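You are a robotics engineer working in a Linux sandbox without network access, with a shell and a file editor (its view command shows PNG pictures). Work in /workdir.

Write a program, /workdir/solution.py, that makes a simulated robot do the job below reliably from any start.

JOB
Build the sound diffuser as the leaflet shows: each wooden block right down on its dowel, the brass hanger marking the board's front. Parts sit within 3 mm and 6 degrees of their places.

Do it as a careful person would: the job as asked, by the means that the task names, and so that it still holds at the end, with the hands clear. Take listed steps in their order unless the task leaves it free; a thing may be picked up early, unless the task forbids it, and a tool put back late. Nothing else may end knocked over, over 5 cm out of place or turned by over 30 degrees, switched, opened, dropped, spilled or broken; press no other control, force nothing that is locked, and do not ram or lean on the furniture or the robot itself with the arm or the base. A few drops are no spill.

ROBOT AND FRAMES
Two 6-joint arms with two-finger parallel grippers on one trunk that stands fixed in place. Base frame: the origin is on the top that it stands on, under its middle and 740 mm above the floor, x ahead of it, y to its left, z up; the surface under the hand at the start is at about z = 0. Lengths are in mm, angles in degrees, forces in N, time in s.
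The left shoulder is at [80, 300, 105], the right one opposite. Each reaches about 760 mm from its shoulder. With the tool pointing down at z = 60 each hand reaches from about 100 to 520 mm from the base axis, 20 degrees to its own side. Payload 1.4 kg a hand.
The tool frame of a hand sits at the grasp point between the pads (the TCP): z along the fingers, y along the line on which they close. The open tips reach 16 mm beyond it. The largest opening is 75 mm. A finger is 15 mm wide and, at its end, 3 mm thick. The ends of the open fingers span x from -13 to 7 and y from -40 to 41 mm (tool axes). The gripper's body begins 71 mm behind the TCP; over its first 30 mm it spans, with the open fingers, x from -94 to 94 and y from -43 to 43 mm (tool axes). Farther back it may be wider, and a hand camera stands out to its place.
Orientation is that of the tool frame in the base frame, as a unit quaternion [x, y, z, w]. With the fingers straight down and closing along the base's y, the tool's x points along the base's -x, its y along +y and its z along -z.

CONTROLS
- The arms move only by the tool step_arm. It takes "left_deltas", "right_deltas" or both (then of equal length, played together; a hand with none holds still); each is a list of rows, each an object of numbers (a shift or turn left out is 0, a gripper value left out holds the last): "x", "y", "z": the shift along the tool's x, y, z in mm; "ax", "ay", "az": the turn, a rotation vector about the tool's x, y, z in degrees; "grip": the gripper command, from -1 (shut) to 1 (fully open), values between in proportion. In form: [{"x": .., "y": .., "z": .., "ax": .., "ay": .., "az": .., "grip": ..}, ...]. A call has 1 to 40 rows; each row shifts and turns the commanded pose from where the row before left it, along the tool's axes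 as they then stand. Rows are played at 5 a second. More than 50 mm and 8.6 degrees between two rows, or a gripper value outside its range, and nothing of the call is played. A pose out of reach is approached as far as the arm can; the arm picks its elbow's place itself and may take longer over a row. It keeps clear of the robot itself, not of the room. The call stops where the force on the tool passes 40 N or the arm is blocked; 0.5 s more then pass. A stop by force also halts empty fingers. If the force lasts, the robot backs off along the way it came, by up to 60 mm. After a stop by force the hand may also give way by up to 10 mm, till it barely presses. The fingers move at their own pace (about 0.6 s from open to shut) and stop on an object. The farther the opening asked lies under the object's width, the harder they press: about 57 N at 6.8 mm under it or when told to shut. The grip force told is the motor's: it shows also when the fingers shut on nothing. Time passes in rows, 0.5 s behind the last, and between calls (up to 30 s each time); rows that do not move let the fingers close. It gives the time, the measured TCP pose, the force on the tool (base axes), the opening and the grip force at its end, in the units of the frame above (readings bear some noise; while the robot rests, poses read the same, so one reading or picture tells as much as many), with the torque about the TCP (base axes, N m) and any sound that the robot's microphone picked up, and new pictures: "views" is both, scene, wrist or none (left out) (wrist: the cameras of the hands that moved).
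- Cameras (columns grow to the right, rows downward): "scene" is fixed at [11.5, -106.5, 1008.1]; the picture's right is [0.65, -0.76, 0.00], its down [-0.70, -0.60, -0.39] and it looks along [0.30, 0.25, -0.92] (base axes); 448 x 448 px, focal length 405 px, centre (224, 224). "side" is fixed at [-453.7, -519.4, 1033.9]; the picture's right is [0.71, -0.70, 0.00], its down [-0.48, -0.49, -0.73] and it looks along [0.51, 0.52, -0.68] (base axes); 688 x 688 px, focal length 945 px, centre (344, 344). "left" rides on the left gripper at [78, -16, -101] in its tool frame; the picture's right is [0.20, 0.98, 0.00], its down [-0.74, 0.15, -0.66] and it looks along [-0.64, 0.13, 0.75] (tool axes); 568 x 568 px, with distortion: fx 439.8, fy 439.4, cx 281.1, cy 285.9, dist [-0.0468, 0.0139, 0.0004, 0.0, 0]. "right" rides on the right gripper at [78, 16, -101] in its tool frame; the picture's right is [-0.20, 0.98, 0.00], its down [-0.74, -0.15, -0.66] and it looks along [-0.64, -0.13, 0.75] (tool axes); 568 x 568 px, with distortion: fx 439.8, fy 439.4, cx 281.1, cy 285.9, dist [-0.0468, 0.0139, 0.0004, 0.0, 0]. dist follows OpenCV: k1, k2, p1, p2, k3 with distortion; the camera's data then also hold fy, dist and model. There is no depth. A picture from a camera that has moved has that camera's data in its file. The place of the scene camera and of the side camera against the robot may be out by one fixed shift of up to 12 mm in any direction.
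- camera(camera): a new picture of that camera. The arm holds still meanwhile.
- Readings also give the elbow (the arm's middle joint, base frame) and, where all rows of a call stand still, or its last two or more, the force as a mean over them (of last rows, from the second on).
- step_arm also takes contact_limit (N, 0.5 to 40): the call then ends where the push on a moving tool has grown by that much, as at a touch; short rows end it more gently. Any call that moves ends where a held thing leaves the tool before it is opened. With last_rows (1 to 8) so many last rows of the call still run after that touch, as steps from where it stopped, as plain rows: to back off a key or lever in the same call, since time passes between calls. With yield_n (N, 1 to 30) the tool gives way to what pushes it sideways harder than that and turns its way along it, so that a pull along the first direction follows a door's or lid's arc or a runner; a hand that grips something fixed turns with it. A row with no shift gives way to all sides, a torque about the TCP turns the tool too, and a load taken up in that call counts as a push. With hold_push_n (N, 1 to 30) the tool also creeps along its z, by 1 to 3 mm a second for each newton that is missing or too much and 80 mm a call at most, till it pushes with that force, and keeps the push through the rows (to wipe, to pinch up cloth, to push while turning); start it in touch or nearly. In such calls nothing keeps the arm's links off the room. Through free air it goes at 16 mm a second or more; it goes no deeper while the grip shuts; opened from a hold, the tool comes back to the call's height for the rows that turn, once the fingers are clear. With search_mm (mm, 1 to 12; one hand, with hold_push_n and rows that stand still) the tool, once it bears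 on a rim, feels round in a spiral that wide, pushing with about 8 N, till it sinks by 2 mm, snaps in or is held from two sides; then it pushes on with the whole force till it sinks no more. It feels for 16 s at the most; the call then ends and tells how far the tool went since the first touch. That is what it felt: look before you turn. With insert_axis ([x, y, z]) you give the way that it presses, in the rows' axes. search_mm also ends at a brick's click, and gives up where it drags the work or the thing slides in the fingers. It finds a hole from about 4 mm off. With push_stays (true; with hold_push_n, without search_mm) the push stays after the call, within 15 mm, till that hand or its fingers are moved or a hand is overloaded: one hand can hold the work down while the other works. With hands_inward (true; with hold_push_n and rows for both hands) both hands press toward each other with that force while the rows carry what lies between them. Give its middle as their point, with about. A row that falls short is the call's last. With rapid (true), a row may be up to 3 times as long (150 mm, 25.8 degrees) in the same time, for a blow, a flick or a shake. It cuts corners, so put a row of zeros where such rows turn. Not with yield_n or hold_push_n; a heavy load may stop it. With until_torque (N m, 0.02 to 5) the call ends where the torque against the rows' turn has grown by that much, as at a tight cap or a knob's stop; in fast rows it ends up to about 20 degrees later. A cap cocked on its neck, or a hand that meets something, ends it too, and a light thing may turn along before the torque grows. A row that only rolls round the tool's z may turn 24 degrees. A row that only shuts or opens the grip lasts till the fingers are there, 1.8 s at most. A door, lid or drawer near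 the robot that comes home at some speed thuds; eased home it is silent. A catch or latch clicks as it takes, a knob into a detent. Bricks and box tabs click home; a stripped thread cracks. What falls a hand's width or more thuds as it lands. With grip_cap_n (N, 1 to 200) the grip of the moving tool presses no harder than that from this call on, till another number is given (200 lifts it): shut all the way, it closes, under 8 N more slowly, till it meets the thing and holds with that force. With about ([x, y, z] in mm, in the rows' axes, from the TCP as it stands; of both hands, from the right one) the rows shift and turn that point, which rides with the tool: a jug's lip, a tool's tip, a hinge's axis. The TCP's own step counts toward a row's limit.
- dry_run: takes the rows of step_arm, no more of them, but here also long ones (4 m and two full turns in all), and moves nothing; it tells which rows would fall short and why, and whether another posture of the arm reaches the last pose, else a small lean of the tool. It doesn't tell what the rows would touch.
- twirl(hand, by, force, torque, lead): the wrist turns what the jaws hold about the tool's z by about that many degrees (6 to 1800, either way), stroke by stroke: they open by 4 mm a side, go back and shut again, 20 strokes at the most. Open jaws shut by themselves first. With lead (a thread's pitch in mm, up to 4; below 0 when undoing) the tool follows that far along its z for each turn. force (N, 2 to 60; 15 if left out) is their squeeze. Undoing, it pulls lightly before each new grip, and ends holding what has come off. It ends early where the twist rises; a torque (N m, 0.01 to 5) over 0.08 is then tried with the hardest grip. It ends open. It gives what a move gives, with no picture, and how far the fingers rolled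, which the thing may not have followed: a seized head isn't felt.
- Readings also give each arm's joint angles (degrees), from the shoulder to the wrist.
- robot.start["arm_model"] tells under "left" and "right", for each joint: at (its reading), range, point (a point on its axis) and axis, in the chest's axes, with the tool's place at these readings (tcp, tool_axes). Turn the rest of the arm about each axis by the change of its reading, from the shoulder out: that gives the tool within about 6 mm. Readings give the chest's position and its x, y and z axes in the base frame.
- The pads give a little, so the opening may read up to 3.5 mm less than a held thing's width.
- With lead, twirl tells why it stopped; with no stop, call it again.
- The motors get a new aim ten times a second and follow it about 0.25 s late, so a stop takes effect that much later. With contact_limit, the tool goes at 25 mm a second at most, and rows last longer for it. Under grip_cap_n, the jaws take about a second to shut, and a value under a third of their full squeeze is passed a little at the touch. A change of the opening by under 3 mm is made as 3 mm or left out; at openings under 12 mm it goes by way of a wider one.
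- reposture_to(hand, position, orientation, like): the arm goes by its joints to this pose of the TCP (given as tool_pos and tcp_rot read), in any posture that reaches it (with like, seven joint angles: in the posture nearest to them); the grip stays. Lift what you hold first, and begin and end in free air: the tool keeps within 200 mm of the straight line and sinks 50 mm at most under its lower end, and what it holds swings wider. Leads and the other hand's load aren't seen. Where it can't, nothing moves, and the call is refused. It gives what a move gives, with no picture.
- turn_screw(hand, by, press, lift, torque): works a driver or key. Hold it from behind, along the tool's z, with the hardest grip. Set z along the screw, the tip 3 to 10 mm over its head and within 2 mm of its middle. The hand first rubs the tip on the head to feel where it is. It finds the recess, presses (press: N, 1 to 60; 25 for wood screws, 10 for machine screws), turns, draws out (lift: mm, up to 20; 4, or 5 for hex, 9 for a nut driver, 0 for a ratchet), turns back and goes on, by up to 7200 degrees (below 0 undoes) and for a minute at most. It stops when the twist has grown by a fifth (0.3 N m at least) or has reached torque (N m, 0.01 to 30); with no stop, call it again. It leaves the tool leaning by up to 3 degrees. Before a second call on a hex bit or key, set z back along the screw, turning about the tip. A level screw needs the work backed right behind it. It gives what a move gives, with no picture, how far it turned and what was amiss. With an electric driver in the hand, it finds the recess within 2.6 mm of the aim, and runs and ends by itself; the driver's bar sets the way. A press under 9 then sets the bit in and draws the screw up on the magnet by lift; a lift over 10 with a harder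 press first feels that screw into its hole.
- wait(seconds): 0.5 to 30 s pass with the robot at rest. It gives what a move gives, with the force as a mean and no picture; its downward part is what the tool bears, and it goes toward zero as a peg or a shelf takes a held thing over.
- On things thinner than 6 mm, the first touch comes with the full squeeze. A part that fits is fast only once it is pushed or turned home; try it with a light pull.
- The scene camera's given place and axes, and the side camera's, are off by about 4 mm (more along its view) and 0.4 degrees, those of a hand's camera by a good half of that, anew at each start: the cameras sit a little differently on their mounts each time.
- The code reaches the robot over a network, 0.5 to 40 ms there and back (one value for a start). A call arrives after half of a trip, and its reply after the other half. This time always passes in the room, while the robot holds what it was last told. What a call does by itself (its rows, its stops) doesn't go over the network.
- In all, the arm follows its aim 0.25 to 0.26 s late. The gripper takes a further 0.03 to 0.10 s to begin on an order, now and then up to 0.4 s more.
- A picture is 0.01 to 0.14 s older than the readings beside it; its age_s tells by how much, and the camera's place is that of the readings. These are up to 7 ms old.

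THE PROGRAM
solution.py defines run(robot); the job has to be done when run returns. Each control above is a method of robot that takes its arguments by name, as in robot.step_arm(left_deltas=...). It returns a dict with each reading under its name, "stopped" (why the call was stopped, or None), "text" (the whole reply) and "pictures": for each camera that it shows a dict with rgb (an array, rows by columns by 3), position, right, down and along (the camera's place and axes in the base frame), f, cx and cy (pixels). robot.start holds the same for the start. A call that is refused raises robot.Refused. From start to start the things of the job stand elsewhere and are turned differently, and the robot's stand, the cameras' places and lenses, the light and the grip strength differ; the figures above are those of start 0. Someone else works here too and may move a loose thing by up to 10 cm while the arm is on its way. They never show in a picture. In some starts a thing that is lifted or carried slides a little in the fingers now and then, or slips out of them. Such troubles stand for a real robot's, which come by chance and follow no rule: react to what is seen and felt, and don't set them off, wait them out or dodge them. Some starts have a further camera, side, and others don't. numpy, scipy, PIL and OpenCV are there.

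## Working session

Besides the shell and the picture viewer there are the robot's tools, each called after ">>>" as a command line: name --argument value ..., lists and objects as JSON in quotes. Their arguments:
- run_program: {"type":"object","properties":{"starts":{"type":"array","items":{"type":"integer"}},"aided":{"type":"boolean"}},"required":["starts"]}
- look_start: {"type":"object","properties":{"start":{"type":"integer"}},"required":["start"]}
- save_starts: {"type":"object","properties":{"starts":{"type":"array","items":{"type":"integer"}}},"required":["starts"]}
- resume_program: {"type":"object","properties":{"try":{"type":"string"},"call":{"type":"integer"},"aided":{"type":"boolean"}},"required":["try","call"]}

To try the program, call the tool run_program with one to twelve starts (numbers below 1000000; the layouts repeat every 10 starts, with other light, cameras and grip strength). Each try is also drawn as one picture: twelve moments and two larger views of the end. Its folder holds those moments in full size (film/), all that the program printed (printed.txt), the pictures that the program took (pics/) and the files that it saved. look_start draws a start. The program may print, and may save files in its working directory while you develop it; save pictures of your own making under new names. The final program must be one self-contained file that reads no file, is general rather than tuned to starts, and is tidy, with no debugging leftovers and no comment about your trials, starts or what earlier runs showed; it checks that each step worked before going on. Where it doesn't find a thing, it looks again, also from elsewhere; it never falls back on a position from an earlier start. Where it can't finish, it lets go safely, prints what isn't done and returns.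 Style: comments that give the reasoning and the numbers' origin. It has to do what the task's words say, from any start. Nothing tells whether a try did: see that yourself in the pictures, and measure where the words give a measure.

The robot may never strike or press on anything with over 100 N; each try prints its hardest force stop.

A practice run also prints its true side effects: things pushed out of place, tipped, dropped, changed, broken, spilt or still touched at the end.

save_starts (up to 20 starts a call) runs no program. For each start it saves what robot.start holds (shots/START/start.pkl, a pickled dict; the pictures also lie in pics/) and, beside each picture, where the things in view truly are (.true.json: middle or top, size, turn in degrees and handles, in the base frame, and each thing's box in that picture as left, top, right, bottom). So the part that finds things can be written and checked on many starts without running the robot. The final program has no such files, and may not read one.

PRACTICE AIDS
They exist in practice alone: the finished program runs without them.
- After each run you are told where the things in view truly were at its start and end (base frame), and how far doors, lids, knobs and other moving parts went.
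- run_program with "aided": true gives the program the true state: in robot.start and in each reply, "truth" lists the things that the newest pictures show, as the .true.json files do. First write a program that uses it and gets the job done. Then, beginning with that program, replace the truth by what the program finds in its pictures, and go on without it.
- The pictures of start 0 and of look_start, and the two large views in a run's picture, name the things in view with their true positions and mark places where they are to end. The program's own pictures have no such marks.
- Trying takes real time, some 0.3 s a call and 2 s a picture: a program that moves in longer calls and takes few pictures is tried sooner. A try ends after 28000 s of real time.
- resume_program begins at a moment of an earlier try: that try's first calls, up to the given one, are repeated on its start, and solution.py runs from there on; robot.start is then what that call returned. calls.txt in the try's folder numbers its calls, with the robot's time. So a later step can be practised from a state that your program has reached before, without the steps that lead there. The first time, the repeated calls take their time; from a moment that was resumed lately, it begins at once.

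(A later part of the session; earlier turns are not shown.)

```bash
cd /workdir && cat src/c_view.py src/d_find.py
```

```text
# --------------------------------------------------------------------------------------
# Pictures, and fitting shapes to them
# --------------------------------------------------------------------------------------
# Means and spreads of (log R/G, log B/G, log G), less those of the table.  Measured so,
# colours hardly depend on the light or the camera.
COLOURS = {
    "table": ((0.0, 0.0, 0.0), (0.025, 0.035, 0.28)),
    "shade": ((0.02, -0.07, -0.52), (0.025, 0.04, 0.2)),
    "wood": ((0.27, -0.39, -0.05), (0.05, 0.1, 0.35)),
    "brass": ((0.32, -0.95, -0.1), (0.05, 0.2, 0.3)),
    "white": ((0.06, -0.08, 0.45), (0.028, 0.05, 0.28)),
    "red": ((0.8, -0.21, -0.5), (0.15, 0.12, 0.4)),
    "blue": ((-0.35, 0.42, -0.4), (0.13, 0.14, 0.45)),
    "black": ((0.075, -0.04, -0.85), (0.028, 0.05, 0.25)),
}
WORK_AREA = ((20, -320), (600, 420))        # corners of the table within the arms' reach
LEAFLET_AREA = ((420, -350), (700, 350))    # behind the parts


def stress_hue(change):
    """Doubles the part of a colour change that a shadow's edge would not show."""
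    return 2 * change - change.mean(-1, keepdims=True)


def grain_of(tangents):
    """What a view's grain reads on clear edges that run this way."""
    dx, dy = unit(tangents).astype(np.float32).T
    return np.c_[dy * dy - dx * dx, -2 * dx * dy]


class Samples:
    """Points on model edges that a view should show, and how well it does."""

    def __init__(self, bodies, owners, points, kinds, pixels, tangents):
        self.bodies, self.owners, self.points, self.kinds = bodies, owners, points, kinds
        self.pixels, self.tangents = pixels, tangents
        self.normals = unit(tangents)[:, ::-1] * (-1, 1)
        self.agree = np.zeros(len(points))      # 0 to 1 for each point, set by a fit
        self.covariance = None

    def support(self, *bodies):
        """How many points of these bodies are in sight, and the share that is borne out."""
        agree = self.agree[np.array([body in bodies for body in self.bodies])[self.owners]]
        return len(agree), agree.sum() / max(10, len(agree))


class View:
    """A picture without its lens distortion, and the pose of its camera."""

    def __init__(self, picture):
        self.focal = np.array([picture["f"], picture.get("fy", picture["f"])], float)
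        self.centre = np.array([picture["cx"], picture["cy"]], float)
        axes = np.array([picture["right"], picture["down"], picture["along"]], float)
        self.pose = pose(squared_up(axes.T), picture["position"])
        rgb = np.ascontiguousarray(picture["rgb"])
        if picture.get("dist") is not None:
            matrix = np.vstack([np.c_[np.diag(self.focal), self.centre], (0, 0, 1)])
            maps = cv2.initUndistortRectifyMap(matrix, np.array(picture["dist"], float), None,
                                               matrix, rgb.shape[1::-1], cv2.CV_32FC1)
            rgb = cv2.remap(rgb, *maps, cv2.INTER_CUBIC, borderMode=cv2.BORDER_REPLICATE)
        self.rgb = rgb.astype(np.float32)
        self.clear = np.pad(np.ones(np.subtract(rgb.shape[:2], 10), np.uint8), 5)

        # The grain holds each pixel's edge direction as a doubled angle.  Its length
        # saturates at a change of 3 % a pixel, so faint edges count like strong ones.
        logs = stress_hue(np.log(cv2.GaussianBlur(self.rgb, (0, 0), 0.9) + 15))
        dx, dy = (cv2.Sobel(logs, cv2.CV_32F, *order) / 8 for order in ((1, 0), (0, 1)))
        xx, yy, xy = (dx * dx).mean(2), (dy * dy).mean(2), (dx * dy).mean(2)
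        self.grain = np.dstack([xx - yy, 2 * xy]) / (xx + yy + 0.03 ** 2)[..., None]

    def reduced(self, factor):
        """The same view with fewer pixels, for searches in coarse steps."""
        rgb = cv2.resize(self.rgb, None, fx=1 / factor, fy=1 / factor, interpolation=cv2.INTER_AREA)
        (f, fy), (cx, cy) = self.focal / factor, (self.centre + 0.5) / factor - 0.5
        right, down, along, position = self.pose[:3].T
        view = View(dict(rgb=rgb, f=f, fy=fy, cx=cx, cy=cy, position=position,
                         right=right, down=down, along=along))
        view.clear *= cv2.resize(self.clear, rgb.shape[1::-1], interpolation=cv2.INTER_NEAREST)
        return view

    @property
    def eye(self):
        return self.pose[:3, 3]

    def project(self, points, camera=None):
        local = apply(inverse(self.pose if camera is None else camera), points)
        return local[..., :2] / np.maximum(local[..., 2:], 1) * self.focal + self.centre

    def ray(self, pixel):
        return self.pose[:3, :3] @ np.append((pixel - self.centre) / self.focal, 1)

    def cover(self, image, points, value, camera=None):
        """Paints the outline of a convex set of points into an image."""
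        corners = self.project(points, camera).clip(-5000, 5000).round().astype(np.int32)
        cv2.fillConvexPoly(image, cv2.convexHull(corners), value)

    def mask(self, hulls, camera=None):
        """Leaves out what these convex sets of points hide, and two pixels more."""
        for hull in hulls:
            self.cover(self.clear, hull, 0, camera)
        self.clear = cv2.erode(self.clear, np.ones((5, 5), np.uint8))

    @staticmethod
    def pick(image, pixels):
        """The image at the nearest pixels; its border stands for all beyond it."""
        columns = np.rint(pixels[..., 0]).clip(0, image.shape[1] - 1).astype(int)
        return image[np.rint(pixels[..., 1]).clip(0, image.shape[0] - 1).astype(int), columns]

    def tones(self):
        logs = np.log(cv2.GaussianBlur(self.rgb, (0, 0), 0.8) + 5)
        return np.dstack([logs[..., 0] - logs[..., 1], logs[..., 2] - logs[..., 1], logs[..., 1]])

    def colour_shares(self, known=()):
        """For each name in COLOURS, an image of how likely each pixel is of that kind."""
        tones, bare = self.tones(), self.clear.copy()
        for body in known:
            if body.boxes:
                self.cover(bare, body.corners(), 0)
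        pixels = self.project(grid(np.arange(100, 480, 5), np.arange(-230, 300, 5), (0,)))
        seen = self.pick(tones, pixels)[self.pick(bare, pixels) > 0]
        # Blue things aside, the table is the commonest surface less red than the wooden ones.
        seen = seen[seen[:, 0] > -0.15]
        near = seen[abs(seen[:, 0] - np.percentile(seen[:, 0], 25)) < 0.06] if len(seen) else 0
        tones = tones - np.median(np.atleast_2d(near), axis=0)
        # An overexposed pixel is brighter than it reads, and its hue is less sure.
        clipped = self.rgb.max(2, keepdims=True) > 245
        tones, blur = tones + clipped * (0, 0, 0.3), 1 + clipped * (1.5, 1.5, 0)
        odds = {name: (1 + (((tones - mean) / width / blur) ** 2).sum(2) / 6) ** -4.5 / np.prod(width)
                for name, (mean, width) in COLOURS.items()}
        total = sum(odds.values()) + 1.0        # the 1 stands for any other colour
        return {name: (odd / total * self.clear).astype(np.float32) for name, odd in odds.items()}

    def samples(self, bodies, screens=()):
        """The edge points of the bodies that neither they nor the screens hide."""
        rows = [body.edges(apply(inverse(body.pose), self.eye)) for body in bodies]
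        points = np.vstack([apply(body.pose, row[:, :3]) for body, row in zip(bodies, rows)])
        along = np.vstack([row[:, 3:6] @ body.pose[:3, :3].T for body, row in zip(bodies, rows)])
        owners = np.concatenate([np.full(len(row), k) for k, row in enumerate(rows)])
        seen = np.flatnonzero(self.pick(self.clear, self.project(points)))
        for k, body in enumerate([*bodies, *screens]):
            # A block's shadow of sight is taken a little wide, so that its own outline
            # is not mistaken for an edge behind it.
            inset = np.where(owners[seen] == k, 1.0, -0.3 if isinstance(body, Block) else 0.3)
            seen = seen[~body.hides(self.eye, points[seen], inset[:, None])]
        points, half = points[seen], along[seen] * SAMPLE_GAP / 2
        return Samples(bodies, owners[seen], points, np.vstack(rows)[seen, 6], self.project(points),
                       self.project(points + half) - self.project(points - half))

    def nearest_edges(self, samples, reach):
        """Along each sample's normal: the offset of the likeliest edge, and its clearness."""
        offsets = np.arange(-reach - 3, reach + 3.1, 0.5)
        across = offsets[None, :, None, None] * samples.normals[:, None, None]
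        along = np.linspace(-0.6, 0.6, 5)[None, None, :, None] * samples.tangents[:, None, None]
        pixels = (samples.pixels[:, None, None] + across + along).astype(np.float32)
        strips = cv2.remap(self.rgb, pixels.reshape(len(pixels), -1, 2), None, cv2.INTER_LINEAR,
                           borderMode=cv2.BORDER_REPLICATE)
        profile = strips.reshape(*pixels.shape[:3], 3).mean(2)

        def filtered(width, order):
            return ndimage.gaussian_filter1d(profile, width, 1, order, mode="nearest")

        level = filtered(8, 0) + 15
        step = np.sqrt((stress_hue(2 * filtered(1.6, 1) / level) ** 2).mean(2))
        line = (8 * filtered(2.0, 2) / level).mean(2).clip(0)
        strength = np.where(samples.kinds[:, None] == LINE, line, step)
        before, here, after = strength[:, 5:-7], strength[:, 6:-6], strength[:, 7:-5]
        offsets, peak = offsets[6:-6], (here > before) & (here >= after)
        merit = peak * here / (here + 0.06) * np.exp(-0.5 * (offsets / (0.6 * reach)) ** 2)
        best = np.arange(len(merit)), merit.argmax(1)
        before, here, after = before[best], here[best], after[best]
        vertex = 0.5 * (before - after) / np.minimum(before - 2 * here + after, -1e-9)
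        clearness = peak[best] * here ** 2 / (here ** 2 + 0.03 ** 2)
        return offsets[best[1]] + 0.5 * vertex.clip(-0.5, 0.5), clearness

    def best_shift(self, samples, reach):
        """The shift in pixels that lays most samples on edges of their direction."""
        grain = cv2.GaussianBlur(self.grain * self.clear[..., None], (0, 0), 1.5)
        grain = np.pad(grain, ((reach, reach), (reach, reach), (0, 0)))
        size = 2 * reach + 1
        score = np.zeros((size, size), np.float32)
        for (x, y), wanted in zip(np.rint(samples.pixels).astype(int), grain_of(samples.tangents)):
            score += grain[y:y + size, x:x + size] @ wanted
        row, column = np.unravel_index(score.argmax(), score.shape)
        return score.max(), np.array([column - reach, row - reach], float)

    def edge_scores(self, body, frames, screens):
        """For each of many poses near a body's own, how well its edges lie on the picture's."""
        samples = self.samples([body], screens)
        local = apply(inverse(body.pose), samples.points)
        points = local @ frames[:, :3, :3].transpose(0, 2, 1) + frames[:, None, :3, 3]
        grain = cv2.GaussianBlur(self.grain * self.clear[..., None], (0, 0), 1.5)
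        return (self.pick(grain, self.project(points)) * grain_of(samples.tangents)).sum((1, 2))


def move_body(body, frame, others):
    """Gives a body a new pose and takes along what rides on it."""
    for rider in others:
        if rider.base is body:
            rider.pose = frame @ inverse(body.pose) @ rider.pose
    body.pose = frame


def fit(view, camera_doubt, bodies, reaches, screens=(), priors=None):
    """Moves the camera and the bodies, each within its doubt, onto the picture's edges.

    Edges are sought within reaches[0] pixels, then reaches[1], and so on.  The doubts are
    about the priors (camera first), or else about the poses as they are.  Neighbouring
    points err together, so each counts as if it were good to 1.5 pixels only.
    """
    movers = [view, *bodies]
    priors = [Body(frame) for frame in priors or [mover.pose for mover in movers]]
    for prior, body in zip(priors[1:], bodies):
        prior.base = body.base
    root = linalg.block_diag(camera_doubt, *[body.doubt for body in bodies])
    for reach in reaches:
        samples = view.samples(bodies, screens)
        if len(samples.points) < 6:
            samples.covariance = root @ root.T
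            return samples
        offset, clearness = view.nearest_edges(samples, reach)

        local, normals = apply(inverse(view.pose), samples.points), samples.normals * view.focal
        slope = np.c_[normals, -(normals * local[:, :2]).sum(1) / local[:, 2]] / local[:, 2:]
        slope = slope @ view.pose[:3, :3].T     # pixels along the normal per mm in the world
        columns = []
        for mover in movers:
            sign = [-1 if mover is view else mover in (body, body.base) for body in bodies]
            lever = np.cross(samples.points - mover.pose[:3, 3], slope)
            columns.append(np.c_[slope, lever] * np.array(sign)[samples.owners, None])
        jacobian = np.hstack(columns) @ root
        to_prior = np.linalg.solve(root, np.concatenate(
            [twist_between(prior.pose, mover.pose) for prior, mover in zip(priors, movers)]))

        change = np.zeros(len(root))
        for power in (1, 1, 1, 1.5, 1.5, 1.5):      # ever less weight on wrong edges
            misfit = (offset - jacobian @ change) / max(0.6, reach / 4)
            weight = clearness / (1 + misfit ** 2) ** power / 1.5 ** 2
            normal = jacobian.T @ (jacobian * weight[:, None]) + np.eye(len(root))
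            change = np.linalg.solve(normal, jacobian.T @ (weight * offset) + to_prior)
        for mover, twist in zip(movers, (root @ change).reshape(-1, 6)):
            move_body(mover, nudged(mover.pose, twist), [*bodies, *priors])
    samples.agree = clearness * np.exp(-0.5 * ((offset - jacobian @ change) / 0.8) ** 2)
    samples.covariance = root @ np.linalg.solve(normal, root.T)
    return samples


# --------------------------------------------------------------------------------------
# Finding things anywhere on the table
# --------------------------------------------------------------------------------------
RESTING = spread((4, 4, 0.3), (0.2, 0.2, 6))        # doubt of a thing just found on the table


def probes(*groups):
    """Rows of point and weight from (points, total weight) pairs."""
    return np.vstack([np.c_[points, np.full(len(points), total / len(points))]
                      for points, total in groups])


def square_ring(half, z):
    points = grid(*[np.linspace(-half, half, 7)] * 2, (z,))
    return points[abs(points[:, :2]).max(1) == half]


def lattice(area, spacing, z):
    (x0, y0), (x1, y1) = area
    return grid(np.arange(x0, x1, spacing), np.arange(y0, y1, spacing), (z,))


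def sweep(view, body, share, probe, places, rotations, blur=1.0):
    """Tries a body at all these places, in each of these rotations.

    share is an image of how well each pixel suits the body; it is summed over the probe's
    points.  Edges count within blur mm.  Yields distinct poses, the best first.
    """
    per_mm = view.focal[0] / view.eye[2]
    near = cv2.blur(share, [round(2 * abs(probe[:, :2]).max() * per_mm)] * 2)
    pixels = view.project(places)
    places = places[view.pick(near, pixels) * view.pick(view.clear, pixels) > 0.1]
    grain = cv2.GaussianBlur(view.grain * view.clear[..., None], (0, 0), max(0.6, blur * per_mm))
    tried = [np.zeros((0, 5))]
    for index, rotation in enumerate(rotations):
        pixels = view.project(places[:, None] + probe[:, :3] @ rotation.T)
        colour = view.pick(share, pixels) @ probe[:, 3]
        # Places within one 60 mm tile show the camera the same edges.
        tiles = np.where(colour > 0.3, (places[:, :2] + 600) // 60 @ (1000, 1), 0)
        for tile in np.unique(tiles[tiles > 0]):
            group = places[tiles == tile]
            edges = body.edges((view.eye - group.mean(0)) @ rotation)[::2]
            points = group[:, None] + edges[:, :3] @ rotation.T
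            pixels = view.project(points)
            wanted = grain_of(view.project(points[0] + edges[:, 3:6] @ rotation.T) - pixels[0])
            edge = (view.pick(grain, pixels) * wanted).sum(2).mean(1)
            score = np.sqrt(colour[tiles == tile]) * edge
            tried.append(np.c_[score, group, np.full(len(group), index)])
    tried = np.vstack(tried)
    while len(tried):
        _, *place, index = tried[tried[:, 0].argmax()]
        yield pose(rotations[int(index)], place)
        turned = abs(np.array(rotations)[:, :, 2] @ rotations[int(index)][:, 2]) < 0.9
        tried = tried[(length(tried[:, 1:4] - place) > 15) | turned[tried[:, 4].astype(int)]]


def find_board(view, shares, board, riders):
    """Puts the board where the picture shows a wooden rim with a brass tab at one side."""
    rim = probes((square_ring((BOARD_INNER + BOARD_OUTER) / 2, RIM), 1),
                 (square_ring(BOARD_OUTER + 10, FLOOR), -1))
    tab = grid((-90, -95, -100), (-9, -6, 6, 9), (HANGER_Z,))
    found = sweep(view, Board(np.eye(4)), shares["wood"], rim, lattice(WORK_AREA, 4, 0),
                  [about_z(yaw) for yaw in range(-45, 45, 3)])
    before, board.doubt = board.pose, RESTING
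    for rider in riders:
        rider.doubt = FIXED
    for frame in itertools.islice(found, 3):
        brass = [view.pick(shares["brass"], view.project(apply(side, tab))).mean()
                 for side in quarters(frame)]
        move_body(board, quarters(frame)[np.argmax(brass)], riders)
        count, share = fit(view, FIXED, [board, *riders], (3, 2, 2)).support(board, *riders)
        if count > 200 and share > 0.35 and max(brass) > 0.2 + sorted(brass)[2]:
            return True
    move_body(board, before, riders)
    return False


# The printed colours as (log R/G, log B/G, log G), less those of the paper round them.
PRINT = {"white": (0.05, -0.07, -0.35), "red": (0.75, -0.16, -1.36), "blue": (-0.33, 0.38, -1.03),
         "black": (0.06, -0.08, -1.5), None: (0.22, -0.39, -0.85)}


def read_leaflet(view, shares):
    """The leaflet and its plan {cell: colour}; None and {} unless every cell reads clearly.

    The plan shows the board with its hanger at the bottom, so the sheet's "up" is the
    board's x.
    """
    tones = view.tones()
    leaflet = Leaflet(np.eye(4))
    middles = np.array([cell_middle(cell) for cell in CELLS]) * leaflet.SCALE
    patches = middles[:, None] + grid((-5, 0, 5), (-5, 0, 5), (0,))
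    margin = grid((-30, 0, 30), (-PANEL_HALF - 8, PANEL_HALF + 8), (0,))
    rim = probes((square_ring(PANEL_HALF - 2.5, 0), 1.3), (square_ring(PANEL_HALF + 7, 0), -1),
                 (middles, -0.5))
    found = sweep(view, leaflet, shares["wood"], rim,
                  lattice(LEAFLET_AREA, 2, PANEL_UP * np.sin(np.radians(LEAFLET_LEAN))),
                  [about_z(yaw) @ about_y(-LEAFLET_LEAN) for yaw in range(-24, 25, 3)])
    for frame in itertools.islice(found, 6):
        leaflet.pose, leaflet.doubt = frame, spread(4, (1, 2, 4))
        _, share = fit(view, FIXED, [leaflet], (3, 2, 2)).support(leaflet)
        pixels = view.project(apply(leaflet.pose, patches))
        paper = np.median(view.pick(tones, view.project(apply(leaflet.pose, margin))), axis=0)
        cells = np.median(view.pick(tones, pixels), axis=1) - paper
        misfit = length((cells[:, None] - list(PRINT.values())) / (0.1, 0.12, 0.3))
        if share > 0.75 and view.pick(view.clear, pixels).all() and misfit.min(1).max() < 2.5:
            colours = [list(PRINT)[k] for k in misfit.argmin(1)]
            return leaflet, {cell: colour for cell, colour in zip(CELLS, colours) if colour}
    return None, {}


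def room_at(places, bodies):
    return np.min([body.distance(places) for body in bodies], axis=0)


STANDING = [about_z(yaw) for yaw in range(0, 90, 9)]
LYING = [about_z(yaw) @ about_y(90) for yaw in range(0, 180, 6)]
ANY_WAY = [about_z(yaw) @ about_y(tilt) @ about_z(roll) for tilt in range(0, 91, 15)
           for yaw in np.linspace(0, 360, 1 + int(23 * np.sin(np.radians(tilt))), endpoint=False)
           for roll in range(0, 90, 15)]


class Quest:
    """The search in one picture for blocks of a colour, other than the known bodies."""

    def __init__(self, view, colour, known):
        self.view, self.colour, self.known = view, colour, []
        self.share, self.open = view.colour_shares(known)[colour], view.clear.copy()
        for body in known:
            self.explain(body)

    def explain(self, body):
        """Where a known block or the leaflet's print shows the colour, it tells nothing."""
        self.known.append(body)
        if isinstance(body, Leaflet) or isinstance(body, Block) and body.colour == self.colour:
            self.view.cover(self.open, body.corners(), 0)
            self.share *= self.open

    def guesses(self, rotations):
        """Likely poses with these rotations, the best first."""
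        view, model = self.view, Block(self.colour, np.eye(4))
        heights = [model.height / 2] if rotations is STANDING else \
            [SIDE / 2] if rotations is LYING else range(18, 130, 12)
        places = np.vstack([lattice(WORK_AREA, 3, z) for z in heights])
        # A block's middle shows well inside its colour.  What a hand's camera shows far
        # off and at a flat angle is mostly background.
        inner = cv2.blur(self.share, [round(25 * view.focal[0] / view.eye[2])] * 2)
        inner = view.pick(inner * view.clear, view.project(places))
        room = room_at(places, self.known)
        inner *= (room > 11) & (length(places - view.eye) < view.eye[2] + 200)
        if rotations is ANY_WAY:        # it has to rest on something
            inner *= room < length(model.half)
        likeliest = np.argsort(-inner)[:min(np.sum(inner > 0.15), 10 ** 6 // len(rotations))]
        return sweep(view, model, self.share, probes((model.inside(), 1)), places[likeliest],
                     rotations, 2.5 if rotations is ANY_WAY else 1.0)

    def evidence(self, block, doubt, reaches):
        """Fits a block; returns the share of its edges that are seen, if its colour is too."""
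        view, block.doubt = self.view, doubt
        count, support = fit(view, FIXED, [block], reaches, self.known).support(block)
        inside = apply(block.pose, block.inside())
        if room_at(inside, self.known).min() < -2 or inside[:, 2].min() < 0:
            return 0
        hidden = np.any([body.hides(view.eye, inside, 0) for body in self.known], axis=0)
        pixels = view.project(inside[~hidden])
        coloured = view.pick(self.share, pixels)[view.pick(self.open, pixels) > 0] > 0.15
        return support * min(1, count / 40) * coloured.sum() / max(10, len(coloured))


def find_standing(view, colour, count, known):
    """Up to count blocks of a colour that stand on the table."""
    quest, blocks = Quest(view, colour, known), []
    for frame in itertools.islice(quest.guesses(STANDING), 40):
        block = Block(colour, frame)
        if len(blocks) < count and quest.evidence(block, RESTING, (3, 2, 2)) > 0.45:
            blocks.append(block)
            quest.explain(block)
    return blocks


def find_anyhow(view, colour, known, seats):
    """A block of a colour in a hand's picture, however it lies; None if there is none."""
    fine, coarse = Quest(view, colour, known), Quest(view.reduced(3), colour, known)
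    best, found = 0.5, None
    # A free pose can bend to suit stray edges, so it has to do better than a resting one.
    for way, count, doubt, handicap in ((None, 4, RESTING, 0), (STANDING, 6, RESTING, 0),
                                        (LYING, 6, RESTING, 0), (ANY_WAY, 30, spread(10, 10), 0.1)):
        for frame in itertools.islice(coarse.guesses(way) if way else seats, count):
            block = Block(colour, frame)
            if coarse.evidence(block, doubt, (6, 5, 4, 3, 2, 2)) > 0.25:
                score = fine.evidence(block, doubt / 2, (5, 3, 2, 2)) - handicap
                if score > best:
                    best, found = score, block
        if best > 0.75:
            break
    return found


def shows_hole(view, end, screens):
    """Whether a block's end has a hole; None if it is not seen.  end's z points out of it."""
    circle = np.array([about_z(angle)[:, 0] for angle in range(0, 360, 20)])
    inner, outer = (apply(end, np.vstack([circle * radius for radius in radii]))
                    for radii in ((1, 2, 3), (8, 10, 12)))
    sight = view.eye - end[:3, 3]
    if unit(sight) @ end[:3, 2] < 0.35 or length(sight) > 330 \
            or not view.pick(view.clear, view.project(outer)).all() \
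            or any(body.hides(view.eye, outer, -1).any() for body in screens):
        return None
    tones = view.tones()
    inner, outer = (np.median(view.pick(tones, view.project(points)), axis=0) for points in (inner, outer))
    return length(inner - outer) > 0.25
```

```bash
cd /workdir && cat src/e_chain.py src/f_arm.py
```

```text
# --------------------------------------------------------------------------------------
# An arm's geometry
# --------------------------------------------------------------------------------------
def angle_about(axis, start, end):
    """The turn about a unit axis that takes start's direction to end's."""
    across = start[[1, 2, 0]] * end[[2, 0, 1]] - start[[2, 0, 1]] * end[[1, 2, 0]]
    return np.arctan2(axis @ across, start @ end - (axis @ start) * (axis @ end))


class Chain:
    """Six joints: a swivel, three parallel hinges, and two whose axes meet at the wrist.

    Angles are radians from the posture that the robot's model describes.
    """

    def __init__(self, start, side):
        model = {key: np.array(value, float) for key, value in start["arm_model"][side].items()}
        real = length(model["axis"]) > 0.5      # the model lists a seventh joint without an axis
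        chest = pose(squared_up(np.transpose(start["chest axes"])), start["chest position"])
        self.limits = np.radians(model["range"] - model["at"][:, None])[real].T
        self.points = apply(chest, model["point"][real])
        self.axes = unit(model["axis"][real] @ chest[:3, :3].T)
        self.tool = chest @ pose(squared_up(model["tool_axes"].T), model["tcp"])
        self.wrist = self.points[4] + self.axes[4] * (self.axes[4] @ (self.points[5] - self.points[4]))
        # A nearly straight elbow follows its command badly, so keep it bent by 25 degrees.
        upper, fore = np.diff(self.points[1:4], axis=0)
        self.limits[0, 2] = np.radians(25) - angle_about(self.axes[2], upper, fore)
        # Near its limits the fifth joint lines the sixth up with the fourth; stay well short.
        self.limits[:, 4] *= 0.75

    def hinge(self, index, angle):
        rotation = turn(self.axes[index] * angle)
        return pose(rotation, self.points[index] - rotation @ self.points[index])

    def links(self, angles):
        """How each link has moved from the model's posture."""
        return list(itertools.accumulate(map(self.hinge, range(6), angles), np.matmul))

    def tool_at(self, angles):
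        return self.links(angles)[-1] @ self.tool

    def angles_for(self, tool):
        """The joint angles, elbow up and limits aside, that put the tool at this pose."""
        (base, shoulder, elbow, knuckle), (up, normal, _, _, tilt_axis, roll_axis) = \
            self.points[:4], self.axes
        motion = tool @ inverse(self.tool)
        swivel = angle_about(up, self.wrist - base, apply(motion, self.wrist) - base)
        motion = self.hinge(0, -swivel) @ motion
        pointing = motion[:3, :3] @ roll_axis
        pitch = angle_about(normal, roll_axis, pointing)
        hand = turn(normal * pitch)
        tilt = angle_about(tilt_axis, roll_axis, pointing @ hand)
        roll = angle_about(roll_axis, tilt_axis,
                           motion[:3, :3] @ tilt_axis @ hand @ turn(tilt_axis * tilt))
        span = apply(motion, self.wrist) + hand @ (knuckle - self.wrist) - shoulder
        upper, fore = elbow - shoulder, knuckle - elbow
        cosine = (span @ span - upper @ upper - fore @ fore) / (2 * length(upper) * length(fore))
        bend = np.arccos(np.clip(cosine, -1, 1)) - angle_about(normal, upper, fore)
        lift = angle_about(normal, upper + turn(normal * bend) @ fore, span)
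        return np.array([swivel, lift, bend, pitch - lift - bend, tilt, roll])


# --------------------------------------------------------------------------------------
# An arm: where its tool truly is, and how to move it
# --------------------------------------------------------------------------------------
DOWN = np.diag([-1.0, 1.0, -1.0])       # fingers down, the hand's camera on the near side
OPEN = 75.0
SAG = 13.0                  # the command lies about this far above the tool
LIMIT_MARGIN = np.radians(2)
LINK_RADIUS = 47.0          # covers the links and their motors in the fixed camera's pictures


def leaning(yaw, lean):
    """A tool's rotation with the fingertips swung forward, away from the hand's camera."""
    return about_z(yaw) @ about_y(-lean) @ DOWN


class Arm:
    """The readings come from the motors, so they miss the true pose by degrees.

    A Kalman filter learns 18 errors from the pictures: the joints' zeros, the hand's seat
    on the wrist and the arm's seat in the world.  They explain a look to about SCATTER;
    what they leave of the last look is kept as a residual for the moves that follow it.
    """
    SCATTER = spread(0.7, 0.15)
    PRIOR = linalg.block_diag(np.radians(2) * np.eye(6), spread(2, 0.5),
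                              spread((8, 8, 4), (0.7, 0.7, 1)))

    def __init__(self, robot, side):
        self.robot, self.side = robot, side
        self.sign = 1 if side == "left" else -1
        self.chain = Chain(robot.start, side)
        self.errors, self.residual, self.covariance = np.zeros(18), np.zeros(6), None
        self.uncalibrate()
        self.load = self.grasp = None       # the block that it holds, and its pose in the tool
        self.note(robot.start)
        self.told_mount = inverse(self.reading) @ View(robot.start["pictures"][side]).pose
        self.mount, self.mount_support = self.told_mount, 0
        self.parked = self.shut = False

    def note(self, reply):
        turned = Rotation.from_quat(reply[self.side + "_tcp_rot"]).as_matrix()
        self.reading = pose(turned, reply[self.side + "_tool_pos"])
        self.opening = reply[self.side + "_gripper_width"]

    # ----- calibration -----
    def uncalibrate(self):
        self.covariance, self.calibrated = self.PRIOR @ self.PRIOR.T, False

    def tool_at(self, angles, errors=None):
        """The true pose of the tool when the joints read these angles."""
        errors = self.errors if errors is None else errors
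        hand, stand = nudged(np.eye(4), errors[6:12]), nudged(np.eye(4), errors[12:])
        return nudged(stand @ self.chain.tool_at(angles + errors[:6]) @ hand, self.residual)

    def angles_for(self, tool):
        hand = nudged(np.eye(4), self.errors[6:12])
        ideal = inverse(self.stand) @ nudged(tool, -self.residual) @ inverse(hand)
        return self.chain.angles_for(ideal) - self.errors[:6]

    @property
    def stand(self):
        return nudged(np.eye(4), self.errors[12:])

    @property
    def foot(self):
        """Where the swivel's axis meets the table."""
        return apply(self.stand, self.chain.points[0])[:2]

    @property
    def angles(self):
        return self.chain.angles_for(self.reading)

    @property
    def pose(self):
        return self.tool_at(self.angles)

    def expectation(self):
        """Where the filter puts the camera, how that varies with the errors, and its doubt."""
        residual, self.residual = self.residual, np.zeros(6)
        angles = self.angles
        camera = self.tool_at(angles) @ self.mount
        slope = np.transpose([twist_between(self.tool_at(angles, self.errors + step) @ self.mount,
                                            camera) / 1e-4 for step in 1e-4 * np.eye(18)])
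        self.residual = residual
        return camera, slope, slope @ self.covariance @ slope.T + self.SCATTER @ self.SCATTER.T

    def learn(self, camera, covariance):
        """Takes in the camera's pose from a fit whose prior was the expectation."""
        expected, slope, before = self.expectation()
        gain = self.covariance @ slope.T @ np.linalg.inv(before)
        self.errors = self.errors + gain @ twist_between(camera, expected)
        self.covariance = self.covariance - gain @ (before - covariance) @ gain.T
        self.trust(camera)

    def trust(self, camera):
        self.residual = np.zeros(6)
        self.residual = twist_between(camera @ inverse(self.mount), self.pose)

    def picture(self):
        view = View(self.robot.camera(camera=self.side)["pictures"][self.side])
        if self.mount_support < 0.75 and self.opening > OPEN - 1:
            self.find_fingers(view)
        view.pose = self.pose @ self.mount
        view.mask(Fingers(SIDE if self.load else self.opening).hulls(), self.mount)
        return view

    def find_fingers(self, view):
        """The camera sits some 3 mm off its told place; the open fingers show by how much."""
        fingers = Fingers(OPEN)
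        for ahead in range(-10, 11, 2):
            view.pose = self.told_mount @ pose(position=(0, 0, ahead))
            _, shift = view.best_shift(view.samples([fingers]), 24)
            view.pose = view.pose @ pose(position=np.r_[-shift / view.focal * length(view.eye), 0])
            _, share = fit(view, spread(3, 0.3), [fingers], (4, 3, 2, 2),
                           priors=[self.told_mount, fingers.pose]).support(fingers)
            if share > max(0.55, self.mount_support):
                self.mount, self.mount_support = view.pose, share

    # ----- reach -----
    def slack(self, tool):
        """For each joint, how far it stays from its limits with the tool at this pose."""
        angles = self.angles_for(raised(tool, SAG))
        return np.minimum(angles - self.chain.limits[0], self.chain.limits[1] - angles) - LIMIT_MARGIN

    def crowded(self, tool):
        """Whether the robot would stop the hand here, its camera near this arm's shoulder
        (it does so at 80 mm from the swivel) or its fingers near the other arm's."""
        return (length(apply(tool, self.mount[:3, 3])[:2] - self.foot) < 95
                or length(tool[:2, 3] - self.foot * (1, -1)) < 190)

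    def leaned_into_reach(self, tool):
        """The wrist can't fold far enough to point straight down when high or far out."""
        for _ in range(6):
            lack = -self.slack(tool)[3]
            if lack <= 0:
                break
            hinge = self.chain.hinge(0, self.angles_for(tool)[0])[:3, :3] @ self.chain.axes[3]
            tool = nudged(tool, np.r_[0, 0, 0, -hinge * (0.6 * lack + 0.004)])
        return tool

    # ----- moving -----
    def play(self, rows, **options):
        reply = self.robot.step_arm(**{self.side + "_deltas": rows}, **options)
        self.note(reply)
        if self.load and self.opening < SIDE - 6:
            self.load = None
            raise Trouble("the block slipped out of the fingers")
        return reply["stopped"]

    def rows(self, path, speed):
        """Rows through a path of joint angles, at up to speed mm or 8 degrees a row.

        The command is offset from the reading by sag and friction.  A path that begins
        at the reading carries that offset along, whatever it is.
        """
        poses = [self.chain.tool_at(angles) for angles in path]
        twists = np.array([twist_between(*pair) for pair in zip(poses[1:], poses)])
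        times = np.maximum(length(twists[:, :3]) / speed, np.degrees(length(twists[:, 3:])) / 8)
        times = np.cumsum(np.r_[0, times + 1e-6])
        # Starting and ending slowly keeps the soft arm from swinging.
        count = int(np.ceil(times[-1] * 1.35))
        pace = np.minimum(np.minimum(np.arange(count), np.arange(count)[::-1]) + 1, 3)
        marks = np.interp(np.cumsum(pace) / pace.sum() * times[-1], times, range(len(poses)))
        rows, here = [], poses[0]
        for mark in marks:
            leg = min(int(mark), len(twists) - 1)
            there = nudged(poses[leg], twists[leg] * (mark - leg))
            step = twist_between(inverse(here) @ there, np.eye(4))
            values = np.r_[step[:3], np.degrees(step[3:])]
            rows.append(dict(zip(("x", "y", "z", "ax", "ay", "az"), values.tolist())))
            here = there
        return rows

    def follow(self, path, speed=40, opening=None, **options):
        """Returns why the arm stopped on the way, or None."""
        rows = self.rows(path, speed)
        if opening:
            rows[len(rows) // 2]["grip"] = 2 * opening / OPEN - 1
        for first in range(0, len(rows), 40):
            stopped = self.play(rows[first:first + 40], **options)
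            if stopped:
                return stopped
        return None

    def line(self, goal, start=None, speed=20, **options):
        """Goes straight to the goal.  start is the last aim, if the tool is held off it."""
        start = self.pose if start is None else start
        shares = np.linspace(0, 1, 2 + int(length(twist_between(goal, start)[:3]) / 40))
        return self.follow([self.angles_for(blend(start, goal, share)) for share in shares],
                           speed, **options)

    def press(self, goal, depths, sunk):
        """Aims ever deeper under the goal till the tool is sunk mm below it.

        The arm is a spring of about 1 N/mm, and friction alone holds it up by as much as
        6 mm.  What it is held up by beyond that is eased off again.
        """
        aim = self.pose
        for depth in depths:
            start, aim = aim, raised(goal, -depth)
            if self.line(aim, start, speed=8):
                return False
            arrived = goal[2, 3] - self.pose[2, 3] > sunk
            if arrived:
                break
        if self.pose[2, 3] - aim[2, 3] > 7:
            self.line(raised(self.pose, -3), aim)
        return arrived

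    def settle(self, goal, slop, tries=2, point=np.eye(4)):
        """Steps toward the goal till a point of the tool is within slop of its place.

        Friction leaves each step about 1 mm off sideways and 2 mm in height.
        """
        for attempt in range(tries + 1):
            miss = twist_between(goal @ point, self.pose @ point)
            if length(miss[:2]) < slop and abs(miss[2]) < slop + 1.2 and length(miss[3:]) < 0.025:
                return True
            if attempt < tries:
                self.line(goal)
        return length(miss[:3]) < slop + 2.5

    def grip(self, opening):
        self.shut = opening == 0
        self.play([{"grip": 2 * min(opening, OPEN) / OPEN - 1}])

    def skin(self):
        """Points on the hand and on what it holds, in the tool's frame."""
        points = Fingers(self.opening).skin()
        return np.vstack([points, apply(self.grasp, self.load.skin())]) if self.load else points

    def joints(self, angles):
        """Shoulder, elbow, knuckle, wrist, and the motor that juts out 70 mm ahead of it."""
        chain = self.chain
        links = [self.stand @ link for link in chain.links(angles + self.errors[:6])]
        return np.vstack([*(apply(links[k], chain.points[k]) for k in (1, 2, 3)),
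                          apply(links[3], [chain.wrist, chain.wrist + 70 * chain.axes[4]])])

    def hulls(self):
        """Convex sets of points that cover the arm."""
        shoulder, elbow, knuckle, wrist, motor = self.joints(self.angles)
        limbs = ((shoulder, elbow), (elbow, knuckle), (knuckle, wrist, motor))
        ball = LINK_RADIUS * unit(grid(*[(-1, 0, 1)] * 3))
        return [np.vstack([joint + ball for joint in limb]) for limb in limbs] \
            + [apply(self.pose, self.skin())]
```

```bash
cd /workdir && cat src/g_bench.py
```

```text
# --------------------------------------------------------------------------------------
# What is known to be on the table, and keeping that up to date
# --------------------------------------------------------------------------------------
LOOSE = spread((2, 2, 0.2), (0.2, 0.2, 3))          # doubt of a block seen before
SEATED = spread(0.3, (0.3, 0.3, 1.5))               # of one on its dowel, against the board
STRAY = spread((1.5, 1.5, 2), 2)                    # of one that lies on the board somehow
BOARD_DOUBT = spread((0.4, 0.4, 0.1), (0.05, 0.05, 0.2))
IN_HAND = ((3, 0.6, 4), (0.6, 6, 0.6))              # the pads fix y, and turns about x and z
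TURNED_OVER = pose(about_y(180))
TOLERANCE = (2.2, 4.5)      # mm and degrees: three quarters of what the job allows


def distinct_best(frames, scores, count):
    """The best-scoring poses that lie 2.5 mm or more from each other."""
    for _ in range(count):
        best = frames[scores.argmax()]
        yield best
        scores = np.where(length(frames[:, :3, 3] - best[:3, 3]) > 2.5, scores, -np.inf)


def camera_guesses(view, bodies, doubt):
    """Camera poses to start a fit from, and its reaches: as expected, then far from that.

    Most of a camera's error only shifts the picture, and a shift is quickly searched.
    What remains (roll and distance) is tried by draws from the camera's doubt.
    """
    start, middle = view.pose, view.eye + view.pose[:3, 2] * 230
    yield start, (8, 6, 4, 3, 2, 2)
    coarse = view.reduced(3)
    pixel = coarse.project(middle, start)
    slope = np.transpose([coarse.project(middle, nudged(start, 0.01 * step)) - pixel
                          for step in doubt.T]) / 0.01
    gain = doubt @ np.linalg.pinv(slope)

    def aimed(frame, at):
        """The likeliest change of the camera's pose that shows the middle at this pixel."""
        for _ in range(2):
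            frame = nudged(frame, gain @ (at - coarse.project(middle, frame)))
        return frame

    def best(frames, at, reach):
        found = []
        for frame in frames:
            coarse.pose = aimed(frame, at)
            score, shift = coarse.best_shift(coarse.samples(bodies), reach)
            found.append((score, aimed(coarse.pose, at + shift), at + shift))
        return sorted(found, key=lambda entry: -entry[0])

    draws = np.random.default_rng(0).normal(size=(40, 6)) @ doubt.T
    reach = int(np.clip(3.5 * np.linalg.norm(slope, 2), 10, 50))
    for _, frame, at in best([nudged(start, draw) for draw in draws], pixel, reach)[:4]:
        nearby = [frame] + [nudged(frame, 0.6 * draw) for draw in draws[:20]]
        yield best(nearby, at, 4)[0][1], (12, 8, 6, 4, 3, 2, 2)


class Bench:
    def __init__(self, robot):
        self.robot = robot
        self.arms = [Arm(robot, side) for side in ("left", "right")]
        # Till it is found, the board is kept out of sight, under the table.
        self.board, self.board_found = Board(pose(position=-1000 * UP)), False
        self.leaflet = None
        self.blocks = []        # those whose places are known; a held one is not among them
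        self.bare = None        # the fixed camera's last view, and where it showed bare table
        self.place_fixtures()

    def place_fixtures(self):
        """The trunk's foot, collar and mast, and the arms' feet, measured in pictures."""
        self.fixtures = [Post((0, 0), 50, 45), Post((0, 0), 33, 90), Post((0, 0), 24, 1000)]
        self.fixtures += [Post(arm.foot, 42, 140) for arm in self.arms]

    def things(self, but=()):
        return [body for body in (self.board, self.leaflet, *self.fixtures, *self.blocks)
                if body and body not in but]

    def seated(self):
        return [block for block in self.blocks if block.cell]

    def loose(self):
        return [block for block in self.blocks if not block.cell]

    def empty_cells(self, colour):
        taken = [block.cell for block in self.seated()]
        return [cell for cell, wanted in self.board.plan.items()
                if wanted == colour and cell not in taken]

    def unfinished(self):
        """The colours that are still to be placed, in the leaflet's order."""
        return [colour for colour in HEIGHT if self.empty_cells(colour)]

    def lacking(self, colour):
        """How many blocks of a colour the plan needs beyond the known ones."""
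        known = self.loose() + [arm.load for arm in self.arms if arm.load]
        return len(self.empty_cells(colour)) - sum(block.colour == colour for block in known)

    def sought(self):
        """The colours of the blocks whose places are not known, the plainest first."""
        return [colour for colour in ("red", "blue", "white", "black") if self.lacking(colour) > 0]

    def all_found(self):
        return self.board_found and self.leaflet and not self.sought()

    # ----- room -----
    def ceiling(self):
        """The height of the tallest thing that the hands may pass over."""
        top = max([block.top() for block in self.blocks] + [HEIGHT["black"]])
        # A block whose place is not known may stand on a dowel's tip, or lie on other blocks.
        return top + DOWEL_TOP * (not self.all_found())

    def clearance(self, points, but=()):
        """The least distance from the points to the table and to anything on it."""
        low, high, least = points.min(0), points.max(0), points[:, 2].min()
        for body in self.things(but):
            if body.distance((low + high) / 2) < length(high - low) / 2 + least:
                least = min(least, body.distance(points).min())
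        return least

    def hand_clearance(self, tool, opening, but):
        points = apply(tool, Fingers(opening).skin())
        dowels = [cell_middle(cell, DOWEL_TOP - DOWEL_RADIUS) for cell in self.board.plan]
        tips = points[points[:, 2] < DOWEL_TOP + 15]
        to_dowels = length(tips[:, None] - apply(self.board.pose, dowels)).min(initial=np.inf)
        return min(self.clearance(points, but), to_dowels - DOWEL_RADIUS)

    def free_spots(self):
        """Places where a block could be set down, the best for both arms first."""
        spots, (view, bare) = lattice(((160, -240), (460, 260)), 20, 0), self.bare
        room = np.min([body.distance(spots + (0, 0, 12)) for body in self.things()], axis=0)
        reach = np.max([length((spots - arm.chain.points[0])[:, :2]) for arm in self.arms], axis=0)
        seen_bare = view.pick(bare, view.project(spots[:, None] + square_ring(22, 0))).mean(1)
        merit, chosen = np.minimum(room, 75) - 0.4 * np.maximum(reach, 360) + 40 * seen_bare, []
        for index in np.argsort(-merit):
            if room[index] > 45 and all(length(spots[index] - spot) > 35 for spot in chosen):
                chosen.append(spots[index])
        return chosen

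    # ----- the whole table -----
    def overview(self, camera):
        """A picture from a fixed camera, with the arms left out."""
        view = View(self.robot.camera(camera=camera)["pictures"][camera])
        view.mask([hull for arm in self.arms for hull in arm.hulls()])
        if camera == "scene":
            shares = view.colour_shares()
            self.bare = view, shares["table"] + shares["shade"]
        return view

    def find_kit(self, view):
        """Looks for the board and the leaflet if need be; returns whether both are known."""
        shares = view.colour_shares()
        if not self.board_found:
            self.board_found = find_board(view, shares, self.board, self.seated())
        if not self.leaflet:
            self.leaflet, self.board.plan = read_leaflet(view, shares)
        return self.board_found and self.leaflet

    def find_laid_out(self, view):
        """Finds the blocks as they were laid out: all standing, well apart."""
        for colour in self.sought():
            self.blocks += find_standing(view, colour, self.lacking(colour), self.things())

    def hints(self, view):
        """Where an overview shows what may be a missing block.  At 14 pixels a block's
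        width, it can't tell for sure, nor how the block lies."""
        for colour in self.sought():
            quest, places = Quest(view, colour, self.things()), []
            blocks = [Block(colour, frame) for way in (STANDING, LYING, ANY_WAY)
                      for frame in itertools.islice(quest.guesses(way), 12)]
            for block in sorted(blocks, key=lambda block: -quest.evidence(block, LOOSE, (3, 2))):
                place = block.pose[:3, 3]
                if self.lacking(colour) > 0 and len(places) < 2 + self.lacking(colour) \
                        and all(length(place - other) > 50 for other in places):
                    places.append(place)
                    yield place

    def moved(self, view):
        """The things that an overview shows to have left their places.

        Where they have not, 0.65 or more of their edges are seen as a rule.
        """
        gone = []
        groups = [[self.board, *self.seated()]] if self.board_found else []
        for bodies in groups + [[block] for block in self.loose()]:
            copies = [copy.copy(body) for body in bodies]
            for body in copies:
                body.doubt, body.base = (LOOSE, None) if body is copies[0] else (FIXED, copies[0])
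            count, share = fit(view, FIXED, copies, (3, 2), self.things(but=bodies)).support(*copies)
            if bodies[0] is not self.board:
                left = count > 25 and share < 0.4
            else:
                left = count > 100 and share < 0.5 \
                    or count > 500 and not within(copies[0].pose, self.board.pose, 3.5, 2)
            if left:
                gone.append(bodies[0])
        return gone

    def forget(self, bodies):
        self.blocks = [block for block in self.blocks if block not in bodies]
        self.board_found = self.board_found and self.board not in bodies

    # ----- the hands' cameras -----
    def search(self, view):
        """Looks in a hand's picture for the blocks whose places are not known."""
        for colour in self.sought():
            while self.lacking(colour) > 0:
                seats = [self.board.seat(cell) for cell in self.empty_cells(colour)]
                block = find_anyhow(view, colour, self.things(), seats)
                if not block:
                    break
                self.blocks.append(block)
                self.appraise(view, block)

    def appraise(self, view, block):
        """Notes whether a block sits in its place, or else at which end its hole is."""
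        for cell, quarter in itertools.product(self.empty_cells(block.colour), quarters(np.eye(4))):
            if within(block.pose, self.board.seat(cell) @ quarter, *TOLERANCE):
                block.cell, block.quarter, block.base = cell, quarter, self.board
                return
        for end in (block.pose, block.pose @ TURNED_OVER):
            holed = shows_hole(view, end @ pose(position=(0, 0, block.height / 2)), self.things([block]))
            if holed is not None:
                block.pose, block.hole_known = end @ TURNED_OVER if holed else end, True

    def measure_load(self, arm, view):
        """Finds how the held block sits in the fingers; returns whether it was seen there."""
        block, tool = arm.load, arm.pose
        prior, block.doubt = tool @ arm.grasp, spread(*IN_HAND, tool[:3, :3])
        # It may have slid or swung between the pads, farther than a fit would follow it.
        swings = [tool @ pose(about_y(angle)) @ arm.grasp for angle in range(-24, 25, 2)]
        slides = grid(np.arange(-9, 9.1, 0.75), (0,), np.arange(-9, 21.1, 0.75)) @ tool[:3, :3].T
        frames = np.repeat(swings, len(slides), axis=0)
        frames[:, :3, 3] += np.tile(slides, (len(swings), 1))
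        block.pose = prior
        scores, fits = view.edge_scores(block, frames, self.things()), []
        for start in (prior, *distinct_best(frames, scores, 3)):
            block.pose = start
            samples = fit(view, FIXED, [block], (5, 3, 2, 2), self.things(), [view.pose, prior])
            # Another start has to do clearly better than the grasp known so far.
            fits.append((samples.support(block)[1] - 0.1 * (start is not prior), block.pose))
        share, frame = max(fits, key=lambda entry: entry[0])
        block.pose = frame if share > 0.45 else prior
        arm.grasp = inverse(tool) @ block.pose
        view.mask([block.corners()])
        return share > 0.45

    def align(self, arm, view, bodies):
        """Fits the camera and the bodies to a hand's picture; returns the best fit's samples."""
        expected, _, covariance = arm.expectation()
        doubt, before = np.linalg.cholesky(covariance), [body.pose for body in bodies]
        priors = [expected] + [self.board.seat(body.cell) @ body.quarter if body.base else body.pose
                               for body in bodies]
        fits = []
        for start, reaches in camera_guesses(view, bodies, doubt):
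            view.pose = start
            samples = fit(view, doubt, bodies, reaches, self.things(but=bodies), priors)
            after = [body.pose for body in bodies]
            fits.append((samples.support(*bodies)[1], samples, view.pose, after))
            for body, frame in zip(bodies, before):
                body.pose = frame
            # Right fits bear out 0.6 to 0.9 of the points, wrong ones seldom 0.45.
            if fits[-1][0] > (0.62 if arm.calibrated else 0.75):
                break
            if arm.calibrated:          # it may be the board that has been pushed a little
                self.board.doubt = RESTING
        share, samples, camera, after = max(fits, key=lambda entry: entry[0])
        if share < (0.45 if arm.calibrated else 0.6):
            view.pose = arm.pose @ arm.mount
            samples.agree[:] = 0
            return samples
        view.pose = camera
        arm.learn(camera, samples.covariance[:6, :6])
        for body, frame in zip(bodies, after):
            count, support = samples.support(body)
            if body is self.board or body.base or (count > 15 and support > 0.45):
                body.pose = frame
            elif count > 25 and support < 0.2:
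                self.forget([body])
        return samples

    def look(self, arm, anchor=None):
        """Takes a picture and fixes the hand against the things in it.

        The anchor, a block or the board, has to be where it is expected.
        """
        view = arm.picture()
        held_as_known = not arm.load or self.measure_load(arm, view)
        blocks = [block for block in self.blocks
                  if block.cell or block is anchor or length(block.pose[:3, 3] - view.eye) < 330]
        self.board.doubt = BOARD_DOUBT
        for block in blocks:
            block.doubt = SEATED if block.cell else STRAY if not block.on_table() else \
                RESTING if block is anchor else LOOSE
        samples = self.align(arm, view, [self.board, *blocks])
        if anchor is self.board:
            count, share = samples.support(self.board, *self.seated())
            if not held_as_known:
                raise Trouble("the block is not seen in the fingers")
            if share < 0.45 and (count > 40 or not arm.load):   # a held block may hide it all
                raise Trouble("the board is not seen where it was")
        elif anchor and samples.support(anchor)[1] < 0.45:
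            self.forget([anchor])
            self.search(view)
            raise Trouble(f"the {anchor.colour} block is not where it was")
        elif anchor:
            self.appraise(view, anchor)
        return view
```

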